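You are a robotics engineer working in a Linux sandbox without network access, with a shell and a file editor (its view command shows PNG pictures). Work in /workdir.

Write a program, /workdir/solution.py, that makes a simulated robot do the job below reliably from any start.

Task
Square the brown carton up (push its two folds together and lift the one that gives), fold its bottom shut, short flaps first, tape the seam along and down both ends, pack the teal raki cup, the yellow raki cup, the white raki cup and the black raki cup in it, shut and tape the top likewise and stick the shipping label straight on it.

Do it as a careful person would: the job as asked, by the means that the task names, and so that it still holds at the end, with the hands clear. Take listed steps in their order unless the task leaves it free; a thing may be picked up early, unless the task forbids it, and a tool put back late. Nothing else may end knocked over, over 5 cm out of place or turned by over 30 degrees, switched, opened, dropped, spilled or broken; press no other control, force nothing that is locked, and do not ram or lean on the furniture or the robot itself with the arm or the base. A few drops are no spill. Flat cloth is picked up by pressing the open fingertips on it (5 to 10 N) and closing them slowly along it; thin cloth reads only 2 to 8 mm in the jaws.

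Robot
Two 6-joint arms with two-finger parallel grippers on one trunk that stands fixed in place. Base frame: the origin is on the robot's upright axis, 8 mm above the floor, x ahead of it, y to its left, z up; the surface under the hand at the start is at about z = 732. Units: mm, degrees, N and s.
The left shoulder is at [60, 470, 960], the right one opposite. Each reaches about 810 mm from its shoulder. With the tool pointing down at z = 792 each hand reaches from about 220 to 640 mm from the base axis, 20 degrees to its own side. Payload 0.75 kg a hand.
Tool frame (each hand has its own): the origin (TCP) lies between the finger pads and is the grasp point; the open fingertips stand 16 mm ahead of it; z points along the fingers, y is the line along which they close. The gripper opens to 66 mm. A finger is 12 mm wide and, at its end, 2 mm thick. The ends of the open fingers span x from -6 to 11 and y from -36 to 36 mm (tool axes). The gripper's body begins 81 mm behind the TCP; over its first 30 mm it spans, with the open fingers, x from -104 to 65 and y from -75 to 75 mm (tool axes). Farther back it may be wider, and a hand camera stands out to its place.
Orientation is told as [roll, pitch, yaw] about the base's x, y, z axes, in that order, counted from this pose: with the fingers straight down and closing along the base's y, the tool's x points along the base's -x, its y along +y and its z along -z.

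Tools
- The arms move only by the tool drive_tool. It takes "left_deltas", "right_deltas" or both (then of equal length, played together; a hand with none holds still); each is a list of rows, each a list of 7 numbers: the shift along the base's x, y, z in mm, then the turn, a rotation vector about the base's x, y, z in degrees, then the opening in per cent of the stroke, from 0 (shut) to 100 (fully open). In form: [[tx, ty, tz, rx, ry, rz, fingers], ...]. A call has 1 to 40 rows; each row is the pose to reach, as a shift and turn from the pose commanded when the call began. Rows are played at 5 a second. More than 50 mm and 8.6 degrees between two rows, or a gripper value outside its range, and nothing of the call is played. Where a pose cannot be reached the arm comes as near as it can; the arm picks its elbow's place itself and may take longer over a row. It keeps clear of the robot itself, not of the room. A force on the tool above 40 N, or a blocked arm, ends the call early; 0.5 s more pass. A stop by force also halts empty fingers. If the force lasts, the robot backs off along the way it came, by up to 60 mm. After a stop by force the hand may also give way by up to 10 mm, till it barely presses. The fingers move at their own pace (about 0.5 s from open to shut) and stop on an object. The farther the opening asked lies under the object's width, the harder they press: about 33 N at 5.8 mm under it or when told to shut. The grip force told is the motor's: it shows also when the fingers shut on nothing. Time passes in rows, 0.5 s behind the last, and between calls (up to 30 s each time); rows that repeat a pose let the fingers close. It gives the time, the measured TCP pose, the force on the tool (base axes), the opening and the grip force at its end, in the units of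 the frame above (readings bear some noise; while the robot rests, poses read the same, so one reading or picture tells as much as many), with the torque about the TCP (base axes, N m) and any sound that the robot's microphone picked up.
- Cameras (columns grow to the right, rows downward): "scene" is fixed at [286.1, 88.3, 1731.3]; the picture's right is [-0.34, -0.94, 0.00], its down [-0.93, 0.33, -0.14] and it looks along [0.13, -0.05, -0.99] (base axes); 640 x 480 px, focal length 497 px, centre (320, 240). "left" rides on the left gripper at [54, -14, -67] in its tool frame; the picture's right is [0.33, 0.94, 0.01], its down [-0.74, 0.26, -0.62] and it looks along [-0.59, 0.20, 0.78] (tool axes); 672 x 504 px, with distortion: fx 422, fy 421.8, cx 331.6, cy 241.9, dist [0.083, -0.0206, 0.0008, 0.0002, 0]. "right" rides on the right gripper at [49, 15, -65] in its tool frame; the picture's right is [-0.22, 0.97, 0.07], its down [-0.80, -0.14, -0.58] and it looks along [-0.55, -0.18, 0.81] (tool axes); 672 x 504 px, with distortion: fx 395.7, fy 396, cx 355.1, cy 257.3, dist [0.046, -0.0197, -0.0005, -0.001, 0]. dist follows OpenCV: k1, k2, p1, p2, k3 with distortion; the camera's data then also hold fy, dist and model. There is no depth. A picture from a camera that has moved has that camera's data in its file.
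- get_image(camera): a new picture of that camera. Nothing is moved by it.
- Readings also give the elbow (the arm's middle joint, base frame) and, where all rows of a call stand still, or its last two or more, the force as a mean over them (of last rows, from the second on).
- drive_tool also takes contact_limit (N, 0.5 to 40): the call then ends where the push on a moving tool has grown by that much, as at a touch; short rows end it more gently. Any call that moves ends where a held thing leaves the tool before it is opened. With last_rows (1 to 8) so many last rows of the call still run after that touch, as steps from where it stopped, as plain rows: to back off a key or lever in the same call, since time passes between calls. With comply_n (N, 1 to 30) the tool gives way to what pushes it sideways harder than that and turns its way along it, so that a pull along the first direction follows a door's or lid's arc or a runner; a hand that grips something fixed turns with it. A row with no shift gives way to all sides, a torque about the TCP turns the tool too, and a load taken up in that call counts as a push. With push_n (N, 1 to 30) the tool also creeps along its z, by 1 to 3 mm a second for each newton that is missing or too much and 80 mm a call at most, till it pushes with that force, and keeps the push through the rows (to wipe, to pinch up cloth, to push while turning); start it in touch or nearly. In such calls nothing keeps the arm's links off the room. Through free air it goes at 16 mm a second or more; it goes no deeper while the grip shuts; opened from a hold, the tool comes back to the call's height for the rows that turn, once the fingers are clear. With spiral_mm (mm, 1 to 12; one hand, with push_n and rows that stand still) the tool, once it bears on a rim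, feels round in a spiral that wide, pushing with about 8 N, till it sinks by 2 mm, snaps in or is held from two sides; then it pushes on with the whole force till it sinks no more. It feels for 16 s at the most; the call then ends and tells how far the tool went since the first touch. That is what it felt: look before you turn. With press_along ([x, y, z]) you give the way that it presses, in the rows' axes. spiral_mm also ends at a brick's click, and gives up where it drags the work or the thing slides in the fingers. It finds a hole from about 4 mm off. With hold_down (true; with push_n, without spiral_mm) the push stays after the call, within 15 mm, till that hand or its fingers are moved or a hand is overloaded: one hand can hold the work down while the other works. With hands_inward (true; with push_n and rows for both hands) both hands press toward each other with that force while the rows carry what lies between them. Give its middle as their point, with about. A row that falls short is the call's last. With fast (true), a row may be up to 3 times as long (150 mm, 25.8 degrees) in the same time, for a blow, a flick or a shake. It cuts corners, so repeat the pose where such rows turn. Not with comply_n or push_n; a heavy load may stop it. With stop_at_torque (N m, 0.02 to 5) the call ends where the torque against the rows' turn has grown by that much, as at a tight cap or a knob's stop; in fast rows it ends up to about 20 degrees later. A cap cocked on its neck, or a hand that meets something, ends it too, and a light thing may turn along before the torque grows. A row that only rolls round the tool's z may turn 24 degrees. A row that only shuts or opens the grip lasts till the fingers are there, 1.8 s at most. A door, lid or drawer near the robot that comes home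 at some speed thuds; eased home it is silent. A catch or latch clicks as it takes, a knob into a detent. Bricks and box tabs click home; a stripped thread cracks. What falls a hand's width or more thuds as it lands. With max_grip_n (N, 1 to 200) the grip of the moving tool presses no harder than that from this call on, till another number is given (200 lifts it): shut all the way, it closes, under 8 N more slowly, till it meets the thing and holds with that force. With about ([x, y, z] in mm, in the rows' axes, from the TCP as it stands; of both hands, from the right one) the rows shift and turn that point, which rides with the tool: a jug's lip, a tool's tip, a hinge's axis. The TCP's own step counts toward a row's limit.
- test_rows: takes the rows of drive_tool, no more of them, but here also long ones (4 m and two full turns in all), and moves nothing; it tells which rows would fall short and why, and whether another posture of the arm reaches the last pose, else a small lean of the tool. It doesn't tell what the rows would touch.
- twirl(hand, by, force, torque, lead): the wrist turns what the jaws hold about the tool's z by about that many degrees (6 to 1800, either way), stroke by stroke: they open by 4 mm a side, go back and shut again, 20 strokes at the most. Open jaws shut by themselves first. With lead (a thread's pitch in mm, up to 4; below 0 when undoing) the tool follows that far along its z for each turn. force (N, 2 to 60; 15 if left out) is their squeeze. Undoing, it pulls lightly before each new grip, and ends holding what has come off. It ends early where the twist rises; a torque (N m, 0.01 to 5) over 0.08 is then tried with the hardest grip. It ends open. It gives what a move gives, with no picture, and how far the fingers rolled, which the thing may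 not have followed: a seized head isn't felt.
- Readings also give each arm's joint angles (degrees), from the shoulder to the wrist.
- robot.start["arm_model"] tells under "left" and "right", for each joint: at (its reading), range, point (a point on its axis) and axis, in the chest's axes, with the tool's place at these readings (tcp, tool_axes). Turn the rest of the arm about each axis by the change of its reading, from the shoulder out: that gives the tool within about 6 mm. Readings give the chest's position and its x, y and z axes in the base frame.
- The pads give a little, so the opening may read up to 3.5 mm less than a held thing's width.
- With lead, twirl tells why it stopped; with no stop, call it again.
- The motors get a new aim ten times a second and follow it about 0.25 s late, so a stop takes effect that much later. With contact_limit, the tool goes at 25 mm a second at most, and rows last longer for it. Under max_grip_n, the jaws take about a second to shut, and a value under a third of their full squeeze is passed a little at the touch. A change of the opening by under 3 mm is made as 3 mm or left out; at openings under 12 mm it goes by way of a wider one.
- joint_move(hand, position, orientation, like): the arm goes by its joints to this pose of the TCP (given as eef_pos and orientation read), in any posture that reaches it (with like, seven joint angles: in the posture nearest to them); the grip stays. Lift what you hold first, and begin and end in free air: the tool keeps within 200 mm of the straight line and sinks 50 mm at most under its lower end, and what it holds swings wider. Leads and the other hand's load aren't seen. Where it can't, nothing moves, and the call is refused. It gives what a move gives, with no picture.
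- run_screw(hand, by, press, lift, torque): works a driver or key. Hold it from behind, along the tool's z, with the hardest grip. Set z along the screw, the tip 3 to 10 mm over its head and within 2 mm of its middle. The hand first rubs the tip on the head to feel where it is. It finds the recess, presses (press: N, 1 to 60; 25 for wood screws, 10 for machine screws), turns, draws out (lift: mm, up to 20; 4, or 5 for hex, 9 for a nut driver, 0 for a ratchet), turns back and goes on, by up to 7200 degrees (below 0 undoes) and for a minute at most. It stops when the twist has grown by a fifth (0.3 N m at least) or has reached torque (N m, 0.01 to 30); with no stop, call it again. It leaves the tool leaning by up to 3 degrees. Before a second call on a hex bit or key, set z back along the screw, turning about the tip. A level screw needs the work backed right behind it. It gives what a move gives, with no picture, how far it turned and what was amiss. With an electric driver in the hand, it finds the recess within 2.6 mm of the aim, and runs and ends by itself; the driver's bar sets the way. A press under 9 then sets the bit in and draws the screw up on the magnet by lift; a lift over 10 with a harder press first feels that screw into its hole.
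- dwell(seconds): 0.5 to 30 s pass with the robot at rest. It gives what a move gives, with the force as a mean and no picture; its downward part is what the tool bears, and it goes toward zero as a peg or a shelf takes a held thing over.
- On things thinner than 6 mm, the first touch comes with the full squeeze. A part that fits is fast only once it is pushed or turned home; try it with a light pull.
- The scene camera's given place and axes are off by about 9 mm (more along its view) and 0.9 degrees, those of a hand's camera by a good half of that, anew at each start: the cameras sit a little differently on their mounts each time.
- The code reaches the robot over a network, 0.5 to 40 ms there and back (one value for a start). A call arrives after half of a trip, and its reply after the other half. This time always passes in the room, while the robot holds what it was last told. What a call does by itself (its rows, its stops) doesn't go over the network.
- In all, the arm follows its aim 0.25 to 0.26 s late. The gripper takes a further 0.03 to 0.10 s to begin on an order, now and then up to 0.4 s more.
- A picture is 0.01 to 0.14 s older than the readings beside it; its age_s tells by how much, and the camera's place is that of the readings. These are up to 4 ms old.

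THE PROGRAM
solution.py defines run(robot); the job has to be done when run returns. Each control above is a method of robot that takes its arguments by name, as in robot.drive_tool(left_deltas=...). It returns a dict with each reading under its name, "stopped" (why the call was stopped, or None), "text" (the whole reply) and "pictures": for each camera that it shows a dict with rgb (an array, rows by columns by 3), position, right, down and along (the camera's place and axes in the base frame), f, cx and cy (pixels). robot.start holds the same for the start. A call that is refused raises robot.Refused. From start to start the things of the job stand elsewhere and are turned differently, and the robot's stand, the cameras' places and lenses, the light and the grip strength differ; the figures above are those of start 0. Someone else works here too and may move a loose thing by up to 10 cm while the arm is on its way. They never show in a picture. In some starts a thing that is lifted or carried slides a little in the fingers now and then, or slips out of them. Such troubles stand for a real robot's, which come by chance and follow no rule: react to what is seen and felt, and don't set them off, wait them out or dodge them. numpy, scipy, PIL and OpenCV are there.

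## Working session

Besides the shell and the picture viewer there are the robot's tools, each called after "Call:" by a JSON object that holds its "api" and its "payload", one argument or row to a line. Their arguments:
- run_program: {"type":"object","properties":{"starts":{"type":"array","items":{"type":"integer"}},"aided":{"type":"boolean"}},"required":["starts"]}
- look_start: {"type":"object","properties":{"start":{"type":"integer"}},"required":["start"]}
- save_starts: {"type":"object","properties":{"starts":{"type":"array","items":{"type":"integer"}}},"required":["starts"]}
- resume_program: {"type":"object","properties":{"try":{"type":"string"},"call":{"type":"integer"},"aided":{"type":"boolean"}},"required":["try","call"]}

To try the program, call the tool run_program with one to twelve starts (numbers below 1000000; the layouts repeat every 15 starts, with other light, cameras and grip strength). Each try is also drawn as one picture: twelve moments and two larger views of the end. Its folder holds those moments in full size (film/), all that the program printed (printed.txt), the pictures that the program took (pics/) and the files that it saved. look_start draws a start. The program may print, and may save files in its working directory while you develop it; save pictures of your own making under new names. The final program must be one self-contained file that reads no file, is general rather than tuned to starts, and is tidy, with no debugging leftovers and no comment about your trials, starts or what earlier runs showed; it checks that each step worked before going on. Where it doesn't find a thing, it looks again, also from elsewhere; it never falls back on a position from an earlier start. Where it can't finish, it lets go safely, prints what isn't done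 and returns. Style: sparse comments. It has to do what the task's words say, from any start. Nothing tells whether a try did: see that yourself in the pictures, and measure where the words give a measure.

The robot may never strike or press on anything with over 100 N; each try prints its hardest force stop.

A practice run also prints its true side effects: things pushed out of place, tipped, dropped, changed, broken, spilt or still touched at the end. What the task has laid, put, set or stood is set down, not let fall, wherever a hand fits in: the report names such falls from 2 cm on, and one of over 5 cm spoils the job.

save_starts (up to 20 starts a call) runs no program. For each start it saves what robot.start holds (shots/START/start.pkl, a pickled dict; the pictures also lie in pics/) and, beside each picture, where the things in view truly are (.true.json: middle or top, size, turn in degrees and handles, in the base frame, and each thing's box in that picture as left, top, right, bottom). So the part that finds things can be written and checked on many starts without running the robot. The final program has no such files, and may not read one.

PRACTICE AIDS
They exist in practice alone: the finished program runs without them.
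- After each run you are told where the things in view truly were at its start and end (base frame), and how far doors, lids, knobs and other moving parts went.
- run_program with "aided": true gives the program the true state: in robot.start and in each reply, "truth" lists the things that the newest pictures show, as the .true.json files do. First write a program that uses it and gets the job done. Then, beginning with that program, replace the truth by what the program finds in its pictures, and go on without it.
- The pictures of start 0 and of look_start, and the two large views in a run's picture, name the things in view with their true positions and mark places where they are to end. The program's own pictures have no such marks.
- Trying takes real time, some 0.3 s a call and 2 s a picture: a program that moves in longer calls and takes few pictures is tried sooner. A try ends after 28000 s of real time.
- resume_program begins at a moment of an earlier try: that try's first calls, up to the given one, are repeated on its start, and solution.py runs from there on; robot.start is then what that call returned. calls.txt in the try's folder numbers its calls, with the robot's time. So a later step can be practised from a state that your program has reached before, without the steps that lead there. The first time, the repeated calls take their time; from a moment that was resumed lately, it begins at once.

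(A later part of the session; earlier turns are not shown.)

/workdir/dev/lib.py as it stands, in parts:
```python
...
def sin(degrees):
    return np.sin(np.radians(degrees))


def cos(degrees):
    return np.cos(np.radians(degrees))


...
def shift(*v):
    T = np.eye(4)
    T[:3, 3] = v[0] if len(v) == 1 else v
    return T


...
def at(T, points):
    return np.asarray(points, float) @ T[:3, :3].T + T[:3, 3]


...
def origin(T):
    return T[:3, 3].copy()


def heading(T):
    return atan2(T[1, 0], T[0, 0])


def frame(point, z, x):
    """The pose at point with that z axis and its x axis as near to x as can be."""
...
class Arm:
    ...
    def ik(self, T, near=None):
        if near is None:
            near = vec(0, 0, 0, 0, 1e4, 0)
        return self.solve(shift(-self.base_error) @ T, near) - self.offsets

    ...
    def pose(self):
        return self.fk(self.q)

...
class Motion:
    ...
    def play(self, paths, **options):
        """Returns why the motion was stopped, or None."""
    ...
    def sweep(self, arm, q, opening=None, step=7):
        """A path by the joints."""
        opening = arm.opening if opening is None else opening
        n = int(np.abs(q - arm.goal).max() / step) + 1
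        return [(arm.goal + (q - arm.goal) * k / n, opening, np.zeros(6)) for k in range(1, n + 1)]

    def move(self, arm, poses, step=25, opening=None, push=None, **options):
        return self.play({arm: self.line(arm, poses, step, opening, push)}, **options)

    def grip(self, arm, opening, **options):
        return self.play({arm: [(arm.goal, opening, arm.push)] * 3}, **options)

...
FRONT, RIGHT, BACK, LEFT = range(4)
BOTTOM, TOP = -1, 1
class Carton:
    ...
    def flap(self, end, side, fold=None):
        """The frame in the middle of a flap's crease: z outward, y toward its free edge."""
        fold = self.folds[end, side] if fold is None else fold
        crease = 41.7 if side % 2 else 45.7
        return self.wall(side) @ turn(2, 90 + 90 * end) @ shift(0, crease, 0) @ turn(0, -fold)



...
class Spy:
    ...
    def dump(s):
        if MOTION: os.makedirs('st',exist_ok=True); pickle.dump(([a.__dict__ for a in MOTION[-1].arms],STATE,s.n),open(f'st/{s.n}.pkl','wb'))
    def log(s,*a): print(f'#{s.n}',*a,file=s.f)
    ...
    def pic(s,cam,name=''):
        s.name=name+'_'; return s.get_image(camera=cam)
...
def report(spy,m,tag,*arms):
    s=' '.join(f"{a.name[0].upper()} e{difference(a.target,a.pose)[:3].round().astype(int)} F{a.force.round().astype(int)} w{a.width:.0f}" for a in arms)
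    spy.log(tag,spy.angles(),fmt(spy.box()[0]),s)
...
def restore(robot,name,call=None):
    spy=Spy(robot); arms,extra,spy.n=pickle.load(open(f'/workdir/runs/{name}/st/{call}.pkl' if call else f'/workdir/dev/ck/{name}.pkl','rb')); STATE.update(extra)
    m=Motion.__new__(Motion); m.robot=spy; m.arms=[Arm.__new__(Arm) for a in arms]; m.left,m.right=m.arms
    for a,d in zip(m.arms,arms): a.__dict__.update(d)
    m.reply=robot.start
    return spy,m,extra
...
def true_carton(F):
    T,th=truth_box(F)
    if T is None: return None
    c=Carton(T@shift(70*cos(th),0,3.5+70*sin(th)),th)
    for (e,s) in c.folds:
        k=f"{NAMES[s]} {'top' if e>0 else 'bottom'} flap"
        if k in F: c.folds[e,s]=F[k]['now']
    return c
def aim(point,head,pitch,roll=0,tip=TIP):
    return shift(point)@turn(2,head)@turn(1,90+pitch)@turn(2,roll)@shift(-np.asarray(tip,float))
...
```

```bash
cd /workdir && cat src/10_geometry.py src/20_arm.py
```

```text
import cv2
import numpy as np
from scipy import ndimage, sparse
from scipy.optimize import least_squares
from scipy.spatial.transform import Rotation

X, Y, Z = np.eye(3)


class Failed(Exception):
    """A step of the job could not be done."""


# ---------------------------------------------------------------- geometry

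def sin(degrees):
    return np.sin(np.radians(degrees))


def cos(degrees):
    return np.cos(np.radians(degrees))


def atan2(y, x):
    return np.degrees(np.arctan2(y, x))


def wrap(degrees, period=360):
    return (degrees + period / 2) % period - period / 2


def norm(v):
    return np.linalg.norm(v, axis=-1)


def unit(v):
    v = np.asarray(v, float)
    return v / np.maximum(norm(v), 1e-9)[..., None]


def vec(*values):
    return np.array(values, float)


def shift(*v):
    T = np.eye(4)
    T[:3, 3] = v[0] if len(v) == 1 else v
    return T


def turn(axis, degrees):
    """A turn about coordinate axis 0, 1 or 2."""
    i, j = (axis + 1) % 3, (axis + 2) % 3
    T = np.eye(4)
    T[i, i] = T[j, j] = cos(degrees)
    T[j, i] = sin(degrees)
    T[i, j] = -T[j, i]
    return T


def spin(rotvec):
    T = np.eye(4)
    T[:3, :3] = cv2.Rodrigues(np.radians(np.asarray(rotvec, float)))[0]
    return T


def inv(T):
    return np.linalg.inv(T)


def at(T, points):
    return np.asarray(points, float) @ T[:3, :3].T + T[:3, 3]


def along(T, directions):
    return np.asarray(directions, float) @ T[:3, :3].T


def origin(T):
    return T[:3, 3].copy()


def heading(T):
    return atan2(T[1, 0], T[0, 0])


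def frame(point, z, x):
    """The pose at point with that z axis and its x axis as near to x as can be."""
    z = unit(z)
    x = unit(x - z * np.dot(x, z))
    T = shift(point)
    T[:3, :3] = np.c_[x, np.cross(z, x), z]
    return T


def difference(A, B):
    """The shift and the turn, in base axes, that take pose A to pose B."""
    turned = Rotation.from_matrix(B[:3, :3] @ A[:3, :3].T).as_rotvec(degrees=True)
    return np.r_[B[:3, 3] - A[:3, 3], turned]


def nudged(T, delta):
    out = spin(delta[3:]) @ T
    out[:3, 3] = T[:3, 3] + delta[:3]
    return out
# -------------------------------------------------------------------- arms

UPPER_ARM = vec(59.55, 0, 300)
FOREARM = 300.0
HAND = 199.8
STROKE = 66.0
TIP = vec(1.5, 0, 16)
LIMITS = np.array([[-175, 175], [-104, 70], [2, 178], [-175, 175], [-105, 126], [-175, 175]])
# The soft joints: degrees lost to friction, then per N m: more friction, own weight, load.
LAG = vec(0.26, 0.2, 0.25, 0.16, 0.15, 0.33)
RUB = vec(0.1, 0.078, 0.058, 0.1, 0.1, 0.1)
SAG = vec(0, 0.158, 0.155, 0.62, 0.3, 1.0)
GIVE = vec(1.1, 0.2, 0.22, 0.8, 0.45, 1.5)


class Arm:
    """One arm's kinematics. Joint angles are the motors', poses are the true ones."""

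    def __init__(self, name, start):
        self.name = name
        self.sign = -1 if name == "left" else 1
        self.shoulder = np.add(start["chest position"], start["arm_model"][name]["point"][1])
        self.offsets = np.zeros(6)
        self.base_error = np.zeros(3)
        self.camera_error = np.zeros(6)
        self.sense = np.zeros(6)
        self.read(start)
        self.opening = self.width
        self.push = np.zeros(6)
        self.load = None
        self.goal = self.q
        self.aim = self.command(self.q, self.sense, self.push)

    def links(self, q):
        upper = shift(self.shoulder) @ turn(2, self.sign * q[0]) @ turn(1, q[1])
        fore = upper @ shift(UPPER_ARM) @ turn(1, q[2])
        wrist = fore @ shift(0, 0, FOREARM) @ turn(2, self.sign * q[3])
        tool = wrist @ turn(1, q[4]) @ turn(2, self.sign * q[5]) @ shift(0, 0, HAND)
        return upper, fore, wrist, tool

    def solve(self, T, near):
        """The ideal arm's joint angles for a pose, with the wrist nearest to near."""
        w = at(T, [0, 0, -HAND]) - self.shoulder
        a, b = norm(UPPER_ARM), FOREARM
        d = np.clip(norm(w), 50, a + b - 1e-3)
        waist, lean = atan2(w[1], w[0]), atan2(norm(w[:2]), w[2])
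        upper = lean - np.degrees(np.arccos((a * a + d * d - b * b) / (2 * a * d)))
        fore = lean + np.degrees(np.arccos((b * b + d * d - a * a) / (2 * b * d)))
        upper -= atan2(UPPER_ARM[0], UPPER_ARM[2])
        M = (turn(2, waist) @ turn(1, fore)).T @ T
        roll, twist = atan2(M[1, 2], M[0, 2]), atan2(M[2, 1], -M[2, 0])
        bend = atan2(norm(M[:2, 2]), M[2, 2])
        s = self.sign
        both = [vec(s * waist, upper, fore - upper, s * roll, bend, s * twist),
                vec(s * waist, upper, fore - upper, wrap(s * roll + 180), -bend, wrap(s * twist + 180))]
        return min(both, key=lambda q: np.abs(q - near)[3:].sum())

    def fk(self, q):
        return shift(self.base_error) @ self.links(q + self.offsets)[3]

    def ik(self, T, near=None):
        if near is None:
            near = vec(0, 0, 0, 0, 1e4, 0)
        return self.solve(shift(-self.base_error) @ T, near) - self.offsets

    @staticmethod
    def margin(q):
        """Degrees left to the nearest joint stop or to the stretched elbow."""
        return min((q - LIMITS[:, 0]).min(), (LIMITS[:, 1] - q).min(), q[2] - 16)

    def command(self, q, sense, push):
        """The pose to ask for so that the joints come to q and the tool exerts push (N, N mm)."""
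        upper, fore, wrist, tool = self.links(q)
        s = self.sign
        axes = np.array([s * Z, upper[:3, 1], upper[:3, 1], s * fore[:3, 2], wrist[:3, 1], s * tool[:3, 2]])
        pivots = np.array([origin(T) for T in (upper, upper, fore, wrist, wrist, wrist)])

        def torque(point, force, last=5):
            return (np.cross(point - pivots, force) * axes).sum(1) * (np.arange(6) <= last) / 1000

        weight = (torque(at(upper, [21, 0, 228]), -7.8 * Z, 1) + torque(at(fore, [0, 0, 187]), -7.2 * Z, 2)
                  + torque(at(tool, [-10, 0, -95]), -7.8 * Z))
        load = torque(origin(tool), push[:3]) + axes @ push[3:] / 1000
        if self.load:
            load += torque(at(tool, self.load[1]), self.load[0] * Z)
        return self.links(q - SAG * weight + GIVE * load + (LAG + RUB * np.abs(load - weight)) * sense)[3]

    def read(self, reply):
        name = self.name
        told = shift(reply[name + "_eef_pos"])
        turned = Rotation.from_euler("xyz", reply[name + "_orientation"], degrees=True)
        told[:3, :3] = turned.as_matrix() @ np.diag([-1, 1, -1])
        self.told = told
        self.q = self.solve(told, np.delete(reply[name + "_joint angles"], 2))
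        self.width = reply[name + "_width"]
        self.force = np.array(reply[name + "_ft_force"])

    @property
    def pose(self):
        return self.fk(self.q)

    @property
    def target(self):
        return self.fk(self.goal)


class Motion:
    """Plays paths of (joint angles, opening, push) on one arm or on both."""

    def __init__(self, robot):
        self.robot = robot
        self.left, self.right = self.arms = [Arm(name, robot.start) for name in ("left", "right")]
        self.reply = robot.start

    def take(self, reply):
        self.reply = reply
        for arm in self.arms:
            arm.read(reply)

    def play(self, paths, **options):
        """Returns why the motion was stopped, or None."""
        count = max(len(path) for path in paths.values())
        state = {arm: (arm.aim, arm.goal, arm.sense, arm.opening, arm.push) for arm in paths}
        rows = []
        for k in range(count):
            before, state = state, {}
            for arm, path in paths.items():
                q, opening, push = path[min(k, len(path) - 1)]
                sense = np.clip(before[arm][2] + (q - before[arm][1]) / 0.08, -1, 1)
                state[arm] = (arm.command(q, sense, push), q, sense, opening, push)
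            jumps = {arm: difference(before[arm][0], state[arm][0]) for arm in paths}
            parts = int(max(max(norm(d[:3]) / 48, norm(d[3:]) / 8.3) for d in jumps.values())) + 1
            rows += [{arm: (nudged(before[arm][0], jumps[arm] * i / parts),) + state[arm][1:] for arm in paths}
                     for i in range(1, parts + 1)]
        for first in range(0, len(rows), 40):
            batch = rows[first:first + 40]
            deltas = {arm.name + "_deltas": [
                np.r_[difference(arm.aim, row[arm][0]), np.clip(row[arm][3] / STROKE * 100, 0, 100)].tolist()
                for row in batch] for arm in paths}
            self.take(self.robot.drive_tool(**deltas, **options))
            stopped = self.reply["stopped"]
            for arm in paths:
                arm.aim, arm.goal, arm.sense, arm.opening, arm.push = batch[-1][arm]
                if stopped:
                    arm.aim, arm.goal, arm.push = arm.told, arm.q, np.zeros(6)
                elif arm.name + " hand out of reach" in self.reply["text"]:
                    arm.aim = arm.command(arm.q, arm.sense, arm.push)
            if stopped:
                return stopped
        return None

    def line(self, arm, poses, step=25, opening=None, push=None, count=None):
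        """A path along straight lines through the poses, step mm a row."""
        poses = [poses] if isinstance(poses, np.ndarray) else poses
        opening = arm.opening if opening is None else opening
        push = np.zeros(6) if push is None else np.r_[push, 0, 0, 0][:6]
        here, q, path = arm.target, arm.goal, []
        for T in poses:
            d = difference(here, T)
            n = count or int(max(norm(d[:3]), 4 * norm(d[3:])) / step) + 1
            for k in range(1, n + 1):
                q = arm.ik(nudged(here, d * k / n), q)
                if arm.margin(q) < 0:
                    raise Failed(f"the {arm.name} hand cannot reach {origin(T).round()} {q.round()}")
                path.append((q, opening, push))
            here = T
        return path

    def sweep(self, arm, q, opening=None, step=7):
        """A path by the joints."""
        opening = arm.opening if opening is None else opening
        n = int(np.abs(q - arm.goal).max() / step) + 1
        return [(arm.goal + (q - arm.goal) * k / n, opening, np.zeros(6)) for k in range(1, n + 1)]

    def move(self, arm, poses, step=25, opening=None, push=None, **options):
        return self.play({arm: self.line(arm, poses, step, opening, push)}, **options)

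    def grip(self, arm, opening, **options):
        return self.play({arm: [(arm.goal, opening, arm.push)] * 3}, **options)

    def anchor(self, arm):
        """Rows count from the commanded pose, so make that a known one. Needs free air."""
        arm.aim = arm.command(arm.goal, arm.sense, arm.push)
        angles = Rotation.from_matrix(arm.aim[:3, :3] @ np.diag([-1, 1, -1])).as_euler("xyz", degrees=True)
        self.take(self.robot.joint_move(hand=arm.name, position=origin(arm.aim).tolist(),
                                        orientation=angles.tolist(), like=np.insert(arm.q, 2, 0).tolist()))
```

```bash
cd /workdir && cat src/30_camera.py src/40_carton.py dev/hooks.py dev/build.py dev/dry.py dev/last.sh
```

```text
# ----------------------------------------------------------------- cameras

class View:
    """One picture with its lens and the camera's pose (x right, y down, z along)."""

    def __init__(self, picture, arm=None):
        self.rgb = picture["rgb"]
        self.focal = vec(picture["f"], picture.get("fy", picture["f"]))
        self.centre = vec(picture["cx"], picture["cy"])
        self.lens = np.array(picture.get("dist", np.zeros(5)), float)
        self.told = frame(picture["position"], picture["along"], np.array(picture["right"]))
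        self.pose = self.told
        self.arm = arm
        if arm:
            self.q, self.width = arm.q, arm.width
            self.mount = inv(arm.told) @ self.told
            self.pose = arm.fk(self.q) @ nudged(self.mount, arm.camera_error)

    def pixels(self, local):
        depth = np.maximum(local[..., 2], 1e-3)
        x, y = np.clip(local[..., 0] / depth, -9, 9), np.clip(local[..., 1] / depth, -9, 9)
        k1, k2, p1, p2, _ = self.lens
        r2 = np.minimum(x * x + y * y, 2)
        k = 1 + k1 * r2 + k2 * r2 * r2
        bent = np.stack([x * k + 2 * p1 * x * y + p2 * (r2 + 2 * x * x),
                         y * k + 2 * p2 * x * y + p1 * (r2 + 2 * y * y)], -1)
        return bent * self.focal + self.centre

    def project(self, points):
        return self.pixels(at(inv(self.pose), points))

    def bearings(self, pixels):
        K = np.array([[self.focal[0], 0, self.centre[0]], [0, self.focal[1], self.centre[1]], [0, 0, 1]])
        flat = cv2.undistortPoints(np.array(pixels, float).reshape(-1, 1, 2), K, self.lens).reshape(-1, 2)
        return unit(np.c_[flat, np.ones(len(flat))])

    def rays(self, pixels):
        return along(self.pose, self.bearings(pixels))

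    def on_level(self, pixels, z):
        rays, eye = self.rays(pixels), origin(self.pose)
        return eye + rays * (z - eye[2]) / rays[:, 2:]

    def sample(self, points, image=None):
        """The picture's values at a grid of points in the room."""
        where = self.project(points).astype(np.float32)
        return cv2.remap(self.rgb if image is None else image, where[..., 0], where[..., 1], cv2.INTER_LINEAR)
# ------------------------------------------------------------------ carton

LENGTH, WIDTH, CARD, FLAP = 190.0, 140.0, 3.5, 70.8
HALF_HEIGHT = 47.5
FRONT, RIGHT, BACK, LEFT = range(4)
BOTTOM, TOP = -1, 1


class Carton:
    """Its frame lies in the middle: x toward the right wall, y toward the top, z toward the back wall."""

    def __init__(self, pose, shear):
        self.pose = pose
        self.shear = shear
        self.folds = {(end, side): 0.0 for end in (BOTTOM, TOP) for side in range(4)}

    def corner(self, index):
        slant = WIDTH / 2 * vec(cos(self.shear), 0, sin(self.shear))
        return (-1, 1, 1, -1)[index % 4] * LENGTH / 2 * X + (-1, -1, 1, 1)[index % 4] * slant

    def wall(self, side):
        """The frame in the middle of a wall's card: z outward, y toward the bottom."""
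        a, b = self.corner(side), self.corner(side + 1)
        return self.pose @ frame((a + b) / 2, np.cross(Y, b - a), b - a) @ shift(0, 0, CARD / 2)

    def flap(self, end, side, fold=None):
        """The frame in the middle of a flap's crease: z outward, y toward its free edge."""
        fold = self.folds[end, side] if fold is None else fold
        crease = 41.7 if side % 2 else 45.7
        return self.wall(side) @ turn(2, 90 + 90 * end) @ shift(0, crease, 0) @ turn(0, -fold)
# dev helpers, appended to the built program in experiments
import os, sys, json, pickle, time
np.set_printoptions(precision=1,suppress=True,linewidth=220)
MOTION=[]; STATE={}
_take=Motion.take
def _t(m,r): MOTION[:]=[m]; _take(m,r)
Motion.take=_t
class Spy:
    def __init__(s,robot):
        s.r=robot; s.start=robot.start; s.Refused=robot.Refused; s.n=0; s.truth={}; s.last=robot.start; s.note(robot.start); s.f=open('out.txt','w',buffering=1); s.k=0; s.name=None; s.stops=''
    def note(s,r):
        s.fresh={t['name'].replace('brown carton ',''):t for t in r.get('truth',[]) or []}; s.truth.update(s.fresh)
    def dump(s):
        if MOTION: os.makedirs('st',exist_ok=True); pickle.dump(([a.__dict__ for a in MOTION[-1].arms],STATE,s.n),open(f'st/{s.n}.pkl','wb'))
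    def log(s,*a): print(f'#{s.n}',*a,file=s.f)
    def __getattr__(s,name):
        fn=getattr(s.r,name)
        def call(**kw):
            s.dump(); s.n+=1; r=fn(**kw); s.note(r)
            if 'clock' in r: s.last=r
            ex=[l for l in r['text'].split('\n') if not l.startswith(('left_','right_','chest','clock','taken','stops so far')) and 'joints allow' not in l]
            if ex and name!='test_rows': s.log('>>',' | '.join(ex)[:230])
            if name=='get_image':
                c=r['pictures'][kw['camera']]; os.makedirs('my',exist_ok=True); nm=f"my/{s.n:03d}_{s.name or ''}{kw['camera'][0]}"; s.name=None
                cv2.imwrite(nm+'.png',c['rgb'][:,:,::-1])
                d={k:(v.tolist() if isinstance(v,np.ndarray) else v) for k,v in c.items() if k!='rgb'}; d['camera']=kw['camera']
                d['state']={k:v for k,v in s.last.items() if k not in('pictures','text','truth','arm_model')}; d['truth']=s.fresh
                json.dump(d,open(nm+'.json','w'))
            return r
        return call
    def pic(s,cam,name=''):
        s.name=name+'_'; return s.get_image(camera=cam)
    def angles(s):
        g=lambda n:('%4.0f'%s.fresh[n]['now'] if n in s.fresh else '   ?')
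        return 'wall'+g('right wall')+g('left wall')+g('back wall')+' bot LRFB'+''.join(g(k+' bottom flap') for k in('left','right','front','back'))+' top'+''.join(g(k+' top flap') for k in('left','right','front','back'))
    def box(s): return truth_box(s.fresh)
def truth_box(F):
    th=F['right wall']['now'] if 'right wall' in F else F['left wall']['now'] if 'left wall' in F else 180-F['back wall']['now'] if 'back wall' in F else 90
    c,n=np.cos(np.radians(th)),np.sin(np.radians(th)); d=np.array([c,0,n]); o=np.array([n,0,-c])*1.75
    A=np.array([-95,0,3.5]);B=np.array([95,0,3.5]); P=[];Q=[]
    M={('right wall','pivot'):B,('back wall','pivot'):B+140*d,('left wall','pivot'):A+140*d,('right wall','centre'):B+70*d+o,('left wall','centre'):A+70*d-o,('back wall','centre'):140*d+[0,0,5.25],('brown carton','centre'):[0,0,1.75]}
    for e,sg in(('top',1),('bottom',-1)):
        v=np.array([0,sg,0.])
        M[f'front {e} flap','pivot']=45.7*v+[0,0,1.75]; M[f'back {e} flap','pivot']=45.7*v+140*d+[0,0,5.25]
        M[f'left {e} flap','pivot']=41.7*v+A+70*d-o; M[f'right {e} flap','pivot']=41.7*v+B+70*d+o
    for (k,f),p in M.items():
        if k in F: P.append(p);Q.append(F[k][f])
    if len(P)<3: return None,th
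    P=np.array(P,float);Q=np.array(Q,float); R=Rotation.align_vectors(Q-Q.mean(0),P-P.mean(0))[0].as_matrix()
    T=np.eye(4);T[:3,:3]=R;T[:3,3]=Q.mean(0)-R@P.mean(0); return T,th
def fmt(T): return 'None' if T is None else f"{T[:3,3].round().astype(int)}{Rotation.from_matrix(T[:3,:3]).as_euler('xyz',degrees=True).round().astype(int)}"
def report(spy,m,tag,*arms):
    s=' '.join(f"{a.name[0].upper()} e{difference(a.target,a.pose)[:3].round().astype(int)} F{a.force.round().astype(int)} w{a.width:.0f}" for a in arms)
    spy.log(tag,spy.angles(),fmt(spy.box()[0]),s)
def usecal(m,s):
    cal=pickle.load(open('/workdir/dev/cal.pkl','rb'))
    for a in m.arms:
        z=cal[s,a.name]; a.offsets=z[:6]; a.base_error=z[6:9]; a.camera_error=z[9:]
        if m.reply['clock']<.1: m.anchor(a)
def loadview(png,s=None):
    d=json.load(open(png[:-4]+'.json')); d['rgb']=cv2.imread(png)[:,:,::-1].copy(); arm=None
    if d['camera']!='scene':
        st=dict(pickle.load(open('/workdir/shots/7/start.pkl','rb'))); st.update(d['state']); arm=Arm(d['camera'],st)
        if s is None: s=int(png.split('_start')[1].split('/')[0].split('_')[0])
        z=pickle.load(open('/workdir/dev/cal.pkl','rb')).get((s,arm.name),np.zeros(15)); arm.offsets=z[:6]; arm.base_error=z[6:9]; arm.camera_error=z[9:]
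    v=View(d,arm); v.truth=d.get('truth'); return v
def rect(v,T,ra,rb,s=3,step=20,gam=1.):
    A,B=np.meshgrid(np.arange(ra[0],ra[1],1/s),np.arange(rb[1],rb[0],-1/s))
    im=v.sample(at(T,np.stack([A,B,0*A],-1)))[:,:,::-1]; im=(255*(im/255.)**gam).astype(np.uint8).copy(); ov=im.copy()
    for x in range(int(np.ceil(ra[0]/step))*step,ra[1],step):
        k=int((x-ra[0])*s); cv2.line(ov,(k,0),(k,9999),(0,255,0)); [cv2.putText(i,str(x),(k+2,12),0,.4,(255,0,0)) for i in(ov,im)]
    for y in range(int(np.ceil(rb[0]/step))*step,rb[1],step):
        k=int((rb[1]-y)*s); cv2.line(ov,(0,k),(9999,k),(0,255,0)); [cv2.putText(i,str(y),(2,k-2),0,.4,(255,0,0)) for i in(ov,im)]
    return cv2.addWeighted(im,.7,ov,.3,0)
def checkpoint(spy,m,name,**extra):
    os.makedirs('/workdir/dev/ck',exist_ok=True)
    pickle.dump(([a.__dict__ for a in m.arms],extra,spy.n),open(f'/workdir/dev/ck/{name}.pkl','wb')); spy.log('CHECKPOINT',name)
def restore(robot,name,call=None):
    spy=Spy(robot); arms,extra,spy.n=pickle.load(open(f'/workdir/runs/{name}/st/{call}.pkl' if call else f'/workdir/dev/ck/{name}.pkl','rb')); STATE.update(extra)
    m=Motion.__new__(Motion); m.robot=spy; m.arms=[Arm.__new__(Arm) for a in arms]; m.left,m.right=m.arms
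    for a,d in zip(m.arms,arms): a.__dict__.update(d)
    m.reply=robot.start
    return spy,m,extra
NAMES=['front','right','back','left']
def true_carton(F):
    T,th=truth_box(F)
    if T is None: return None
    c=Carton(T@shift(70*cos(th),0,3.5+70*sin(th)),th)
    for (e,s) in c.folds:
        k=f"{NAMES[s]} {'top' if e>0 else 'bottom'} flap"
        if k in F: c.folds[e,s]=F[k]['now']
    return c
def aim(point,head,pitch,roll=0,tip=TIP):
    return shift(point)@turn(2,head)@turn(1,90+pitch)@turn(2,roll)@shift(-np.asarray(tip,float))
ROLLER=vec(232,-30,0)
def gunpose(point,head,lean):
    return shift(point)@turn(2,head)@turn(1,lean)@frame(vec(0,0,0),Y,-Z)@shift(-ROLLER)
def gunlog(spy,L,tag):
    g=spy.fresh.get('red tape gun'); s=''
    if g: s=f"h{at(inv(L.pose),g['handles'][0]).round()} c{at(inv(L.pose),g['centre']).round()}"
    new=[k for k in spy.fresh if not any(w in k for w in('flap','wall','cup','carton','inside','label','gun','leaf','shirt'))]
    spy.log(tag,s,'e',difference(L.target,L.pose).round(),'F',L.force,'w',L.width,fmt(spy.box()[0]),new or '')
_st=pickle.load(open('/workdir/shots/7/start.pkl','rb'))
MOUNT={n:View(_st['pictures'][n],Arm(n,_st)).mount for n in('left','right')}
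def lookq(arm,eye,target):
    best=None
    for r in range(0,360,10):
        T=frame(np.array(eye,float),np.subtract(target,eye),vec(.1,.2,1))@turn(2,r)@inv(MOUNT[arm.name])
        for b in (60,-60):
            q=arm.ik(T,vec(0,0,0,0,b*100,0))
            if arm.margin(q)<3: continue
            c=np.abs(q[3:]*[1,0,1]).sum()*.3+np.abs(q-arm.goal).sum()*.2+max(0,800-at(T,[[0,0,16],[60,0,-70],[-110,0,-100],[0,75,-70],[0,-75,-70]])[:,2].min())*50
            if best is None or c<best[0]: best=c,q
    return best[1]
def clasp(P,c,arm,fork,gap=0,spot=(0,0),pitch=35,head=15,sgn=1):
    side=LEFT if (arm.name=='left')==(c.pose[1,0]<0) else RIGHT
    W=P@inv(c.pose)@c.wall(side); n=W[:3,2]
    y=along(P,[0,cos(fork),sin(fork)]); y=unit(y-n*(y@n))*sgn
    want=along(turn(2,-arm.sign*head),-n*[1,1,0]); want=unit(want)*cos(pitch)-Z*sin(pitch)
    z=unit(want-y*(want@y)); x=np.cross(y,z)
    p=origin(W)+along(P,[0,*spot]); p=p-n*((p-origin(W))@n)
    return frame(p+n*(CARD/2+gap+6*abs(x@n)),z,x)@shift(-TIP)
def both(m,a,b,step=10,pa=None,pb=None,oa=None,ob=None):
    L,R=m.arms; a=[a] if isinstance(a,np.ndarray) else a; b=[b] if isinstance(b,np.ndarray) else b
    n=max(len(m.line(L,a,step))/len(a),len(m.line(R,b,step))/len(b)); n=int(np.ceil(n))
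    return m.play({L:m.line(L,a,push=pa,count=n,opening=oa),R:m.line(R,b,push=pb,count=n,opening=ob)})
def rate(arm,poses,verbose=False):
    out=[]
    for b in (1,-1):
        q=q0=arm.ik(poses[0],vec(0,0,0,0,b*1e4,0)); mg=arm.margin(q); bend=abs(q[4])
        for A,B in zip(poses,poses[1:]):
            d=difference(A,B); n=int(max(norm(d[:3]),4*norm(d[3:]))/10)+1
            for k in range(1,n+1):
                q=arm.ik(nudged(A,d*k/n),q); mg=min(mg,arm.margin(q)); bend=min(bend,abs(q[4]))
        out.append((min(mg,bend-8),mg,bend,q0,q))
    if verbose: print([(round(o[1]),round(o[2]),o[3].round(),o[4].round()) for o in out])
    return max(out,key=lambda o:min(o[0],15)-np.abs(o[3]-arm.goal).max()*.01)
import sys,glob
parts=[open(f).read().strip('\n') for f in sorted(glob.glob('/workdir/src/*.py'))]
if len(sys.argv)>1: parts+=[open('/workdir/dev/hooks.py').read()]+[open(f).read() for f in sys.argv[1:]]
open('/workdir/solution.py','w').write('\n\n\n'.join(parts)+'\n')
open('/workdir/dev/lib.py','w').write('\n\n\n'.join([open(f).read() for f in sorted(glob.glob('/workdir/src/*.py'))]+[open('/workdir/dev/hooks.py').read()]))
# dry run of solution.py against a fake robot that follows commands exactly (reach checks only)
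import sys; sys.path.insert(0,'/workdir'); import os,pickle; os.chdir('/tmp')
import solution as S
from solution import *
class Fake:
    Refused=Exception
    def __init__(s): s.start=pickle.load(open('/workdir/shots/7/start.pkl','rb')); s.start.update(stopped=None,text='clock')
    def __getattr__(s,n): return lambda **k:s.start
S.Motion.take=lambda m,r:setattr(m,'reply',r)
_p=S.Motion.play
S.Motion.play=lambda m,*a,**k:(_p(m,*a,**k),[setattr(a,'q',a.goal) for a in m.arms])[0]
S.checkpoint=lambda *a,**k:0; S.report=lambda *a:0
A=sys.argv[1:]
if A: S.true_carton=lambda F:eval(A.pop(0) if len(A)>1 else A[0])
try: S.run(Fake()); print('dry ok')
finally: print(open('out.txt').read())
#!/bin/bash
# usage: last.sh [cols scale]
d=$(ls -d /workdir/runs/*/ | sort | tail -1); echo $d; cat $d/out.txt; grep -A12 Traceback $d/printed.txt | tail -8
python3 /workdir/dev/mont.py /workdir/view/a.png ${1:-4} ${2:-0.6} $d/my/*.png
```

```bash
cd /workdir && for f in sq over stand long gun tape2; do echo "=== $f"; cat exp/$f.py; done; cat runs/039_start7/out.txt
```

```text
=== sq
def poke(C,u,w,side,lean,x,g=66):
    z=vec(-side*sin(lean),0,-cos(lean)); up=vec(-side*cos(lean),0,sin(lean))
    return C@frame(vec(u,0,w)+up*g/2,z,x)@shift(-TIP)
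def run(robot):
    spy=Spy(robot); m=Motion(spy); usecal(m,7); L,R=m.arms
    G=shift(500,289,779)@turn(2,14)@shift(-92.7,-17.6,0)
    def gun(tag): g=spy.fresh.get('red tape gun'); spy.log(tag,g and [g[k] for k in('yaw','tilt','foot_top_z','handles')],'e',difference(L.target,L.pose),'F',L.force,spy.last['left_moment'],L.width,spy.last['left_gripper_force'])
    T=G@frame([50,0,0],[cos(57),0,-sin(57)],-X)
    m.play({L:m.sweep(L,L.ik(shift(0,0,70)@T),50)}); m.move(L,T,6); gun('down'); m.grip(L,0); gun('grip')
    for h in (20,60):
        m.move(L,shift(0,0,h)@T,4); gun(f'up{h}')
    spy.pic('left')
    m.move(L,shift(20,105,40)@T,8); gun('over'); m.move(L,shift(20,105,3)@T,4); gun('down'); m.grip(L,50); m.move(L,shift(20,105,100)@T); gun('off')
    C=shift(471.7,71,749.7)@turn(2,-90)
    a=poke(C,-100,2,-1,32,-Y,0); b=poke(C,241,10,1,20,-Y)
    up=shift(0,0,90)
    m.play({L:m.sweep(L,L.ik(up@a),0),R:m.sweep(R,R.ik(up@b),66)}); m.move(L,shift(0,0,12)@a); m.move(L,a,3);  a=poke(C,-96,2,-1,32,-Y,0); m.move(L,a,3)
    m.move(R,shift(0,0,12)@b); m.move(R,b,3)
    arc=lambda t,lean=20:poke(C,95+140*cos(t),6+140*sin(t),1,lean,-Y)
    m.move(R,arc(2),2)
    def both(t,f,n=6,lean=20):
        p=vec(0,f*cos(t*.42),-f*sin(t*.42))
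        m.play({L:m.line(L,a,push=-p*[1,1,0],count=n),R:m.line(R,arc(t,lean),push=p,count=n)}); report(spy,m,f't{t} f{f}',L,R)
    both(2,6); f=6
    while f<14 and spy.box()[1]<3: f+=2; both(7,f)
    both(14,f); both(22,8); both(30,6,lean=25);both(42,4,lean=30); a=poke(C,-96,2,-1,44,-Y,0); both(56,3,lean=35); both(72,3,lean=35)
    def top(t,h=0,lean=35,tilt=0): return C@shift(95+140*cos(t),0,4+h+140*sin(t))@turn(0,tilt)@poke(np.eye(4),0,0,1,lean,-Y)
    for t in (80,88,95):
        m.play({R:m.line(R,top(t,tilt=10),push=[0,3,-6],count=5),L:m.line(L,shift(0,0,t-75)@a,push=[0,-2,0],count=5)});report(spy,m,f'press{t}',L,R)
    m.move(L,shift(0,20,20)@a,4);m.move(L,shift(0,170,160)@a); report(spy,m,'Lout',R)
    checkpoint(spy,m,'sq95',C=C)
    for t in np.arange(105,146,10):
        m.move(R,top(t,tilt=20,lean=40),4,push=[0,1,-6]); report(spy,m,f'on{t}',R)
    spy.pic('right')
    for t in np.arange(137,80,-8):
        m.move(R,top(t,2,tilt=20,lean=40),4); report(spy,m,f'back{t}',R)
    m.move(R,top(t,30,tilt=20,lean=40),2); report(spy,m,'free',R)
    checkpoint(spy,m,'sq',C=C)
    m.take(spy.dwell(seconds=30)); report(spy,m,'dwell')
=== over
def poke(C,u,w,side,lean,x,g=66):
    z=vec(-side*sin(lean),0,-cos(lean)); up=vec(-side*cos(lean),0,sin(lean))
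    return C@frame(vec(u,0,w)+up*g/2,z,x)@shift(-TIP)
def run(robot):
    spy,m,e=restore(robot,'sq95'); L,R=m.arms; C=e['C']
    def top(t,h=0,lean=35,tilt=0): return C@shift(95+140*cos(t),0,4+h+140*sin(t))@turn(0,tilt)@poke(np.eye(4),0,0,1,lean,-Y)
    for hold,cycles in ((0,4),(25,1),(25,1)):
        for k in range(cycles):
            m.move(R,[top(t,tilt=20,lean=40) for t in np.arange(105,146,10)],6,push=[0,1,-6]); report(spy,m,f'on',R)
            if hold: m.take(spy.dwell(seconds=hold)); report(spy,m,f'held',R)
            m.move(R,[top(t,tilt=20,lean=40) for t in np.arange(135,94,-10)],6,push=[0,0,-4]); report(spy,m,f'mid',R)
        m.move(R,[top(t,2,tilt=20,lean=40) for t in (90,84)]+[top(82,25,tilt=20,lean=40)],4); report(spy,m,'free',R)
        C,t=spy.box()
        m.move(R,top(t,0,tilt=20,lean=40),4); m.move(R,top(t,0,tilt=20,lean=40),4,push=[0,0,-8]);m.move(R,top(98,0,tilt=20,lean=40),4,push=[0,1,-8]); report(spy,m,'again',R)
=== stand
def run(robot):
    spy,m,e=restore(robot,'035_start7',40); L,R=m.arms; c=true_carton(spy.fresh); zt=749.7
    m.move(R,shift(0,-100,40)@R.target)
    def H(P,pitch,back=0):
        out=[]
        for a,side in ((L,LEFT),(R,RIGHT)):
            F=P@inv(c.pose)@c.flap(BOTTOM,side); n=F[:3,2]; want=vec(cos(pitch),0,-sin(pitch)); z=unit(want-n*(want@n)); y=n*np.sign(n[1])
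            out.append(frame(at(F,[0,52,0]),z,np.cross(y,z))@shift(0,0,-back))
        return out
    m.play({a:m.sweep(a,a.ik(shift(0,0,80)@T),40) for a,T in zip(m.arms,H(c.pose,20,70))})
    both(m,*H(c.pose,20,45)); both(m,*H(c.pose,20),6); spy.log(L.q,R.q)
    m.play({a:[(a.goal,0,a.push)]*3 for a in m.arms},max_grip_n=1.5); report(spy,m,'pinch',L,R)
    goal=vec(390,45,zt+116.4)
    def P(a,h): 
        T=c.pose@turn(0,-a); T[:3,3]+=(goal-T[:3,3])*a/90; T[2,3]=zt+116.4*sin(a)+73*cos(a)+h; return T
    for a,h in ((15,3),(30,5),(45,5),(60,10),(75,15),(90,20),(90,10),(90,0)):
        both(m,*H(P(a,h),20+a*.83),8 if h>10 or a<90 else 3)
    m.play({a:[(a.goal,30,a.push)]*3 for a in m.arms},max_grip_n=200); report(spy,m,'open',L,R)
    both(m,*H(P(90,0),88,50),8); report(spy,m,'off')
    c=true_carton(spy.fresh)
    def S(f,r=55,gap=0):
        out=[]
        for a,side in ((L,LEFT),(R,RIGHT)):
            F=c.flap(BOTTOM,side,f); n=c.wall(side)[:3,2]; lean=np.interp(f,[0,90,135],[55,35,30]); z=unit(-n*sin(lean)-Z*cos(lean))
            out.append(frame(at(F,[0,r,4+gap]),z,n)@shift(-TIP))
        return out
    m.play({a:m.sweep(a,a.ik(T,a.goal),60) for a,T in zip(m.arms,S(0,100,30))}); both(m,*S(0,55,15)); spy.log(L.q,R.q)
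    def go(fs,tag,force=3,each=True):
        for f in fs:
            both(m,*S(f),5,*[-c.flap(BOTTOM,s,f)[:3,2]*force*min(1,f/40) for s in(LEFT,RIGHT)])
            if each or f==fs[-1]: report(spy,m,f'{tag}{f}',L,R)
    go([15,30,45,60,75,90,102],'f',3,False); go([80,55],'back',0,False); go([80,102],'f',3,False); go([80,55],'back',0,False)
    both(m,*S(50,55,15)); report(spy,m,'free'); spy.log('SHORT DONE'); c=true_carton(spy.fresh)
    # right holds its flap, left takes over both
    up=shift(0,0,60); u=c.pose[:3,0]; w=c.pose[:3,2]
    def hold(f,r,lean,gap=0): return frame(at(c.flap(BOTTOM,RIGHT,f),[0,r,5+gap]),-u*sin(lean)-Z*cos(lean),u)@shift(-TIP)
    def span(f,gap=0): return frame(at(c.flap(BOTTOM,LEFT,f),[0,62.5,2+gap])+34*u-5*w,-Z,w)@shift(-TIP)
    m.move(L,up@L.target); m.play({L:m.sweep(L,L.ik(shift(-40*u)@span(56,30),L.goal),66)}); spy.log(L.q)
    m.move(R,hold(56,40,60,8)); m.move(R,[hold(f,40,60) for f in (56,70,85,96)],4,push=[0,0,-4]); report(spy,m,'Rhold',R)
    m.move(L,span(56,8),8); m.move(L,[span(f) for f in (56,70,85,100)],4,push=[0,0,-2]);m.move(L,span(100),4,push=[0,0,-8]); report(spy,m,'span',L); spy.pic('left','span')
    m.move(R,shift(60*u+40*Z)@R.target,10); report(spy,m,'Roff',L); spy.log('SPAN DONE')
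    def long(side,f,s,gap=0,r=58):
        F=c.flap(BOTTOM,side,f); n=c.wall(side)[:3,2]; lean=np.interp(f,[0,90],[50,30] if side==FRONT else [25,10])
        z=unit(-n*sin(lean)-Z*cos(lean)-u*np.sign(s)*.6)
        return frame(at(F,[0,r,5+gap])+u*s,z,-Z)@shift(-TIP)
    m.move(R,shift(-110*w+20*Z)@R.target,opening=0); m.play({R:m.sweep(R,R.ik(shift(40*u)@long(FRONT,0,65,40),vec(0,0,0,0,40,0)))}); spy.log(R.q); m.move(R,long(FRONT,0,65,8))
    for f in (10,20,30,38):
        p=-c.flap(BOTTOM,FRONT,f)[:3,2]*4*min(1,f/30)
        both(m,span(100),long(FRONT,f,65),4,vec(-p[0],-p[1],-8),p); report(spy,m,f'long{f}',L,R)
    spy.pic('right','long')
    m.move(L,shift(0,0,90)@span(100),6); report(spy,m,'Lout',L,R);m.move(L,shift(-80*u+50*Z)@L.target)
    for f in (55,70,90):
        m.move(R,long(FRONT,f,65),4,push=[0,0,-5]); report(spy,m,f'long{f}',R)
    spy.pic('scene'); spy.dump()
=== long
def run(robot):
    spy,m,e=restore(robot,'038_start7',93); L,R=m.arms; c=true_carton(spy.fresh); zt=749.7
    def long(side,f,s,back=0,r=52):
        u=c.pose[:3,0]; F=c.flap(BOTTOM,side,f); z=-F[:3,1]*cos(55)-u*np.sign(s)*sin(55)
        return frame(at(F,[0,r,0])+u*s,z,-F[:3,1])@shift(0,0,-back)
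    u=c.pose[:3,0]
    m.move(L,shift(0,130,30)@L.target)
    m.play({L:m.sweep(L,L.ik(long(BACK,0,-78,120),vec(0,0,0,0,-1e4,0)),24)}); m.move(L,long(BACK,0,-78),8); m.grip(L,0); report(spy,m,'pinch',L,R)
    for f in (20,40,55,66):
        m.move(L,long(BACK,f,-78),6,push=np.r_[0,0,-2,u*150*min(1,f/30)]); report(spy,m,f'long{f}',L,R); spy.log(L.q)
    both(m,long(BACK,42,-78),long(FRONT,42,75)); P=c.pose.copy()
    for k in range(5):
        c.pose=nudged(P,np.r_[0,20*k/4,5,0,0,-48*k/4]); both(m,long(BACK,42,-78),long(FRONT,42,75))
    c.pose[2,3]-=5; both(m,long(BACK,42,-78),long(FRONT,42,75),3); report(spy,m,'turned',L,R); spy.log(L.q,R.q)
    m.play({a:[(a.goal,20,a.push)]*3 for a in m.arms}); both(m,long(BACK,42,-78,70),long(FRONT,42,75,70)); report(spy,m,'free')
    both(m,shift(-40,90,80)@L.target,shift(0,0,60)@R.target)
    c=true_carton(spy.fresh); u=c.pose[:3,0]; w=c.pose[:3,2]; top=origin(c.pose)+47.5*Z; hd=heading(c.pose)+180
    G=lambda h:aim(top+Z*(h+3),hd,55)
    m.play({R:m.sweep(R,R.ik(G(100)),66)}); m.move(R,G(65))
    for k in range(2):
        m.move(R,G(0),5,push=[0,0,-6]); report(spy,m,'press',R); m.move(R,G(55),8); report(spy,m,'up',R)
    c=true_carton(spy.fresh); u=c.pose[:3,0]; top=origin(c.pose)+47.5*Z; hd=heading(c.pose)+180
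    G=lambda h:aim(top-u*40+Z*(h+5),hd+48,35)
    m.move(R,G(60)); spy.log(R.q); m.move(R,G(0),5,push=[0,0,-8]); report(spy,m,'hold',R); spy.log(R.q); spy.pic('right'); spy.pic('scene'); spy.dump()
=== gun
def run(robot):
    spy=Spy(robot); m=Motion(spy); usecal(m,7); L,R=m.arms
    G=shift(500,289,779)@turn(2,14)@shift(-92.7,-17.6,0)
    def gun(tag): g=spy.fresh.get('red tape gun'); spy.log(tag,g and [g[k] for k in('centre','yaw','tilt','foot_top_z','handles')],'e',difference(L.target,L.pose),'F',L.force,spy.last['left_moment'],L.width,spy.last['left_gripper_force'])
    T=G@frame([0,0,0],-Z,-X)
    m.play({L:m.sweep(L,L.ik(G@frame([100,30,220],[-.6,0,-1],-X)),66)}); spy.pic('left'); gun('look')
    m.move(L,G@frame([200,20,120],[-.5,0,-1],-X)); spy.pic('left')
    m.move(L,G@frame([20,0,120],[-.5,0,-1],-X)); spy.pic('left')
    T=G@frame([25,0,-8],[.0,0,-1],-X)
    m.move(L,[shift(0,0,60)@T]);m.move(L,T,8); gun('down'); m.grip(L,0); gun('grip'); spy.pic('left')
    for h in (10,30,60):
        m.move(L,shift(0,0,h)@T,4); gun(f'up{h}')
    spy.pic('left'); m.take(spy.dwell(seconds=10)); gun('dwell'); spy.pic('left'); spy.pic('scene')
=== tape2
def run(robot):
    spy,m,e=restore(robot,'gun'); L,R=m.arms
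    grip=frame([47,0,0],[cos(32.5),0,-sin(32.5)],X); L.load=(5,vec(40,-15,55))
    P=lambda s,z,lean:gunpose([470+s,96,z],0,lean)@grip
    m.move(L,P(-10,830,0)); gunlog(spy,L,'over')
    m.play({R:m.sweep(R,lookq(R,[430,-110,900],[480,96,760]))})
    for z in (800,785,778,773): m.move(L,P(-10,z,25),4)
    for f in (5,10,15,20):
        m.move(L,P(-10,775,25),4,push=[0,0,-f]); m.take(spy.dwell(seconds=1)); gunlog(spy,L,f'f{f}')
    spy.pic('right','touch')
    for s in (0,20,40,60):
        m.move(L,P(s,775,20-s*.5),4,push=[0,0,-12]); gunlog(spy,L,f's{s}')
    spy.pic('right',f's{s}')
    m.move(L,P(70,810,-10),4); gunlog(spy,L,'off'); spy.pic('right','off')
#97 pinch wall  89   ?  91 bot LRFB  88  88  69  -0 top   ?   0   1   1 [329  49 866][-90   0 -88] L e[1 0 1] F[-1  1  0] w3 R e[0 0 0] F[-2 -2  3] w3
#98 long20 wall  89   ?  91 bot LRFB  88  88  69  18 top   ?   0   1   1 [328  49 866][-90   0 -88] L e[2 0 2] F[ 3 -1  1] w3 R e[0 0 0] F[-3  0  3] w3
#98 [ 26.2  14.7 108.2 -99.  -40.3  51.4]
#99 long40 wall  89   ?  91 bot LRFB  88  88  69  38 top   ?   0   1   1 [328  49 866][-90   0 -88] L e[1 0 2] F[ 3 -1  1] w3 R e[0 0 0] F[-3 -1  4] w3
#99 [ 30.4  11.4 120.3 -65.2 -32.    3.8]
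#100 long55 wall  89   ?  91 bot LRFB  88  88  69  53 top   ?   0   1   1 [329  49 866][-90   0 -88] L e[1 0 1] F[0 2 4] w3 R e[ 0  0 -1] F[-2 -1  3] w3
#100 [ 33.4  12.8 127.  -36.2 -37.4 -35.1]
#101 long66 wall  90   ?  90 bot LRFB  89  89  74  53 top   ?   0  -5   1 [331  49 866][-88   0 -88] L e[ 5  1 13] F[-2  5 19] w5 R e[ 1 -1 -3] F[0 0 7] w2
#101 [ 34.9  15.1 130.1 -22.2 -47.3 -54. ]
#108 turned wall  90   ?  90 bot LRFB  86  86  42  41 top   ?   0   0   1 [351 124 867][ -90    0 -136] L e[1 1 1] F[1 1 1] w3 R e[-1  1 -1] F[0 0 2] w3
#108 [  21.4   41.    70.3 -109.8  -80.8   22.7] [ 58.8  20.9 106.8 147.1  15.9 -96.8]
#110 free wall  90   ?  90 bot LRFB  86  85  39  28 top   ?   0   0   1 [347 127 866][ -90    0 -133] 
#114 press wall  90   ?  90 bot LRFB  86  86  47  27 top   ?   0  -4   4 [361 114 866][ -90    0 -133] R e[-11   9   5] F[-1  1  9] w66
#115 up wall  90   ?  90 bot LRFB  86  86  40  27 top   ?   0  -1   2 [363 109 866][ -90    0 -132] R e[-6  3  0] F[-1 -1 -1] w66
#116 press wall  90   ?  90 bot LRFB  86  86  40  27 top   ?   0  -2   2 [365 107 866][ -90    0 -132] R e[-8  7  3] F[0 2 7] w66
#117 up wall  90   ?  90 bot LRFB  86  85  39  27 top   ?   0  -1   2 [365 105 866][ -90    0 -132] R e[-6  3 -1] F[-1  0  0] w66
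#118 [ 41.9  46.3  47.8  53.6  58.9 -65.6]
#119 hold wall  90   ?  90 bot LRFB  85  86  42  34 top   ?   0   1   4 [369 114 868][ -90   -1 -135] R e[ 1  8 50] F[-1 -2 27] w63
#119 [ 42.1  45.9  52.5  61.   53.4 -75.7]
```

View /workdir/start0/pics/000_scene.png

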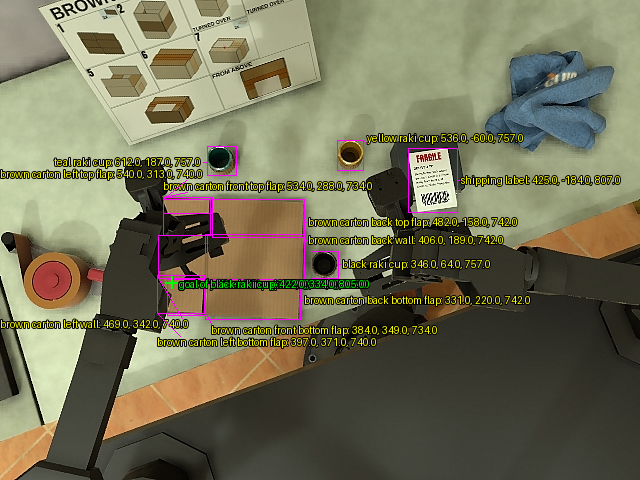

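```bash
cd /workdir && cat > exp/long2.py <<'E'
def run(robot):
    spy,m,e=restore(robot,'039_start7',108); L,R=m.arms; c=true_carton(spy.fresh); zt=749.7
    def long(side,f,s,back=0,r=52):
        u=c.pose[:3,0]; F=c.flap(BOTTOM,side,f); z=-F[:3,1]*cos(55)-u*np.sign(s)*sin(55)
        return frame(at(F,[0,r,0])+u*s,z,-F[:3,1])@shift(0,0,-back)
    u=c.pose[:3,0]; w=c.pose[:3,2]
    m.grip(R,20); m.move(R,long(FRONT,42,75,70)); report(spy,m,'Roff',L)
    for f in (50,58,66):
        m.move(L,long(BACK,f,-78),6,push=np.r_[0,0,-2,u*150]); report(spy,m,f'long{f}',L); spy.log(L.q)
    m.move(L,long(BACK,50,-78),6)
    top=origin(c.pose)+47.5*Z; hd=heading(c.pose)+180
    G=lambda h,s=40,o=0,p=55,d=0:aim(top+u*s+Z*(h+3)+w*d,hd+o,p)
    m.move(R,shift(0,0,50)@R.target)
    m.play({R:m.sweep(R,R.ik(G(90,d=-6)),66)}); m.move(R,G(60,d=-6)); spy.pic('right','above')
    m.move(R,G(36,d=-4),5,push=[0,0,-4]); report(spy,m,'land',R);spy.pic('right','land')
    m.grip(L,20); m.move(L,long(BACK,52,-78,70)); report(spy,m,'Loff',R)
    m.move(R,G(0),5,push=[0,0,-10]); report(spy,m,'press',R); spy.pic('right','press')
    m.move(L,shift(-40,90,80)@L.target)
    m.move(R,G(0,-30,40,38),5,push=[0,0,-10]); report(spy,m,'slide',R); spy.pic('right','slide'); spy.log(R.q)
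    spy.pic('scene'); spy.dump()
E
python3 dev/build.py exp/long2.py && python3 dev/dry.py
```

```text
Traceback (most recent call last):
  File "/workdir/dev/dry.py", line 15, in <module>
    try: S.run(Fake()); print('dry ok')
         ~~~~~^^^^^^^^
  File "/workdir/solution.py", line 522, in run
    u=c.pose[:3,0]; w=c.pose[:3,2]
      ^^^^^^
AttributeError: 'NoneType' object has no attribute 'pose'
```

```bash
cd /workdir && python3 dev/dry.py "Carton(shift(402,72,866.5)@turn(2,-136)@turn(0,-90),90)"
```

```text
dry ok
#111 [  20.7   39.8   76.2 -104.7  -78.6   10.1]
#112 [ 20.   39.4  81.1 -99.3 -77.6  -2.1]
#113 [ 19.5  39.9  84.6 -93.9 -77.9 -14. ]
#127 [ 47.5  40.7  68.1  53.9  36.9 -63.7]
```

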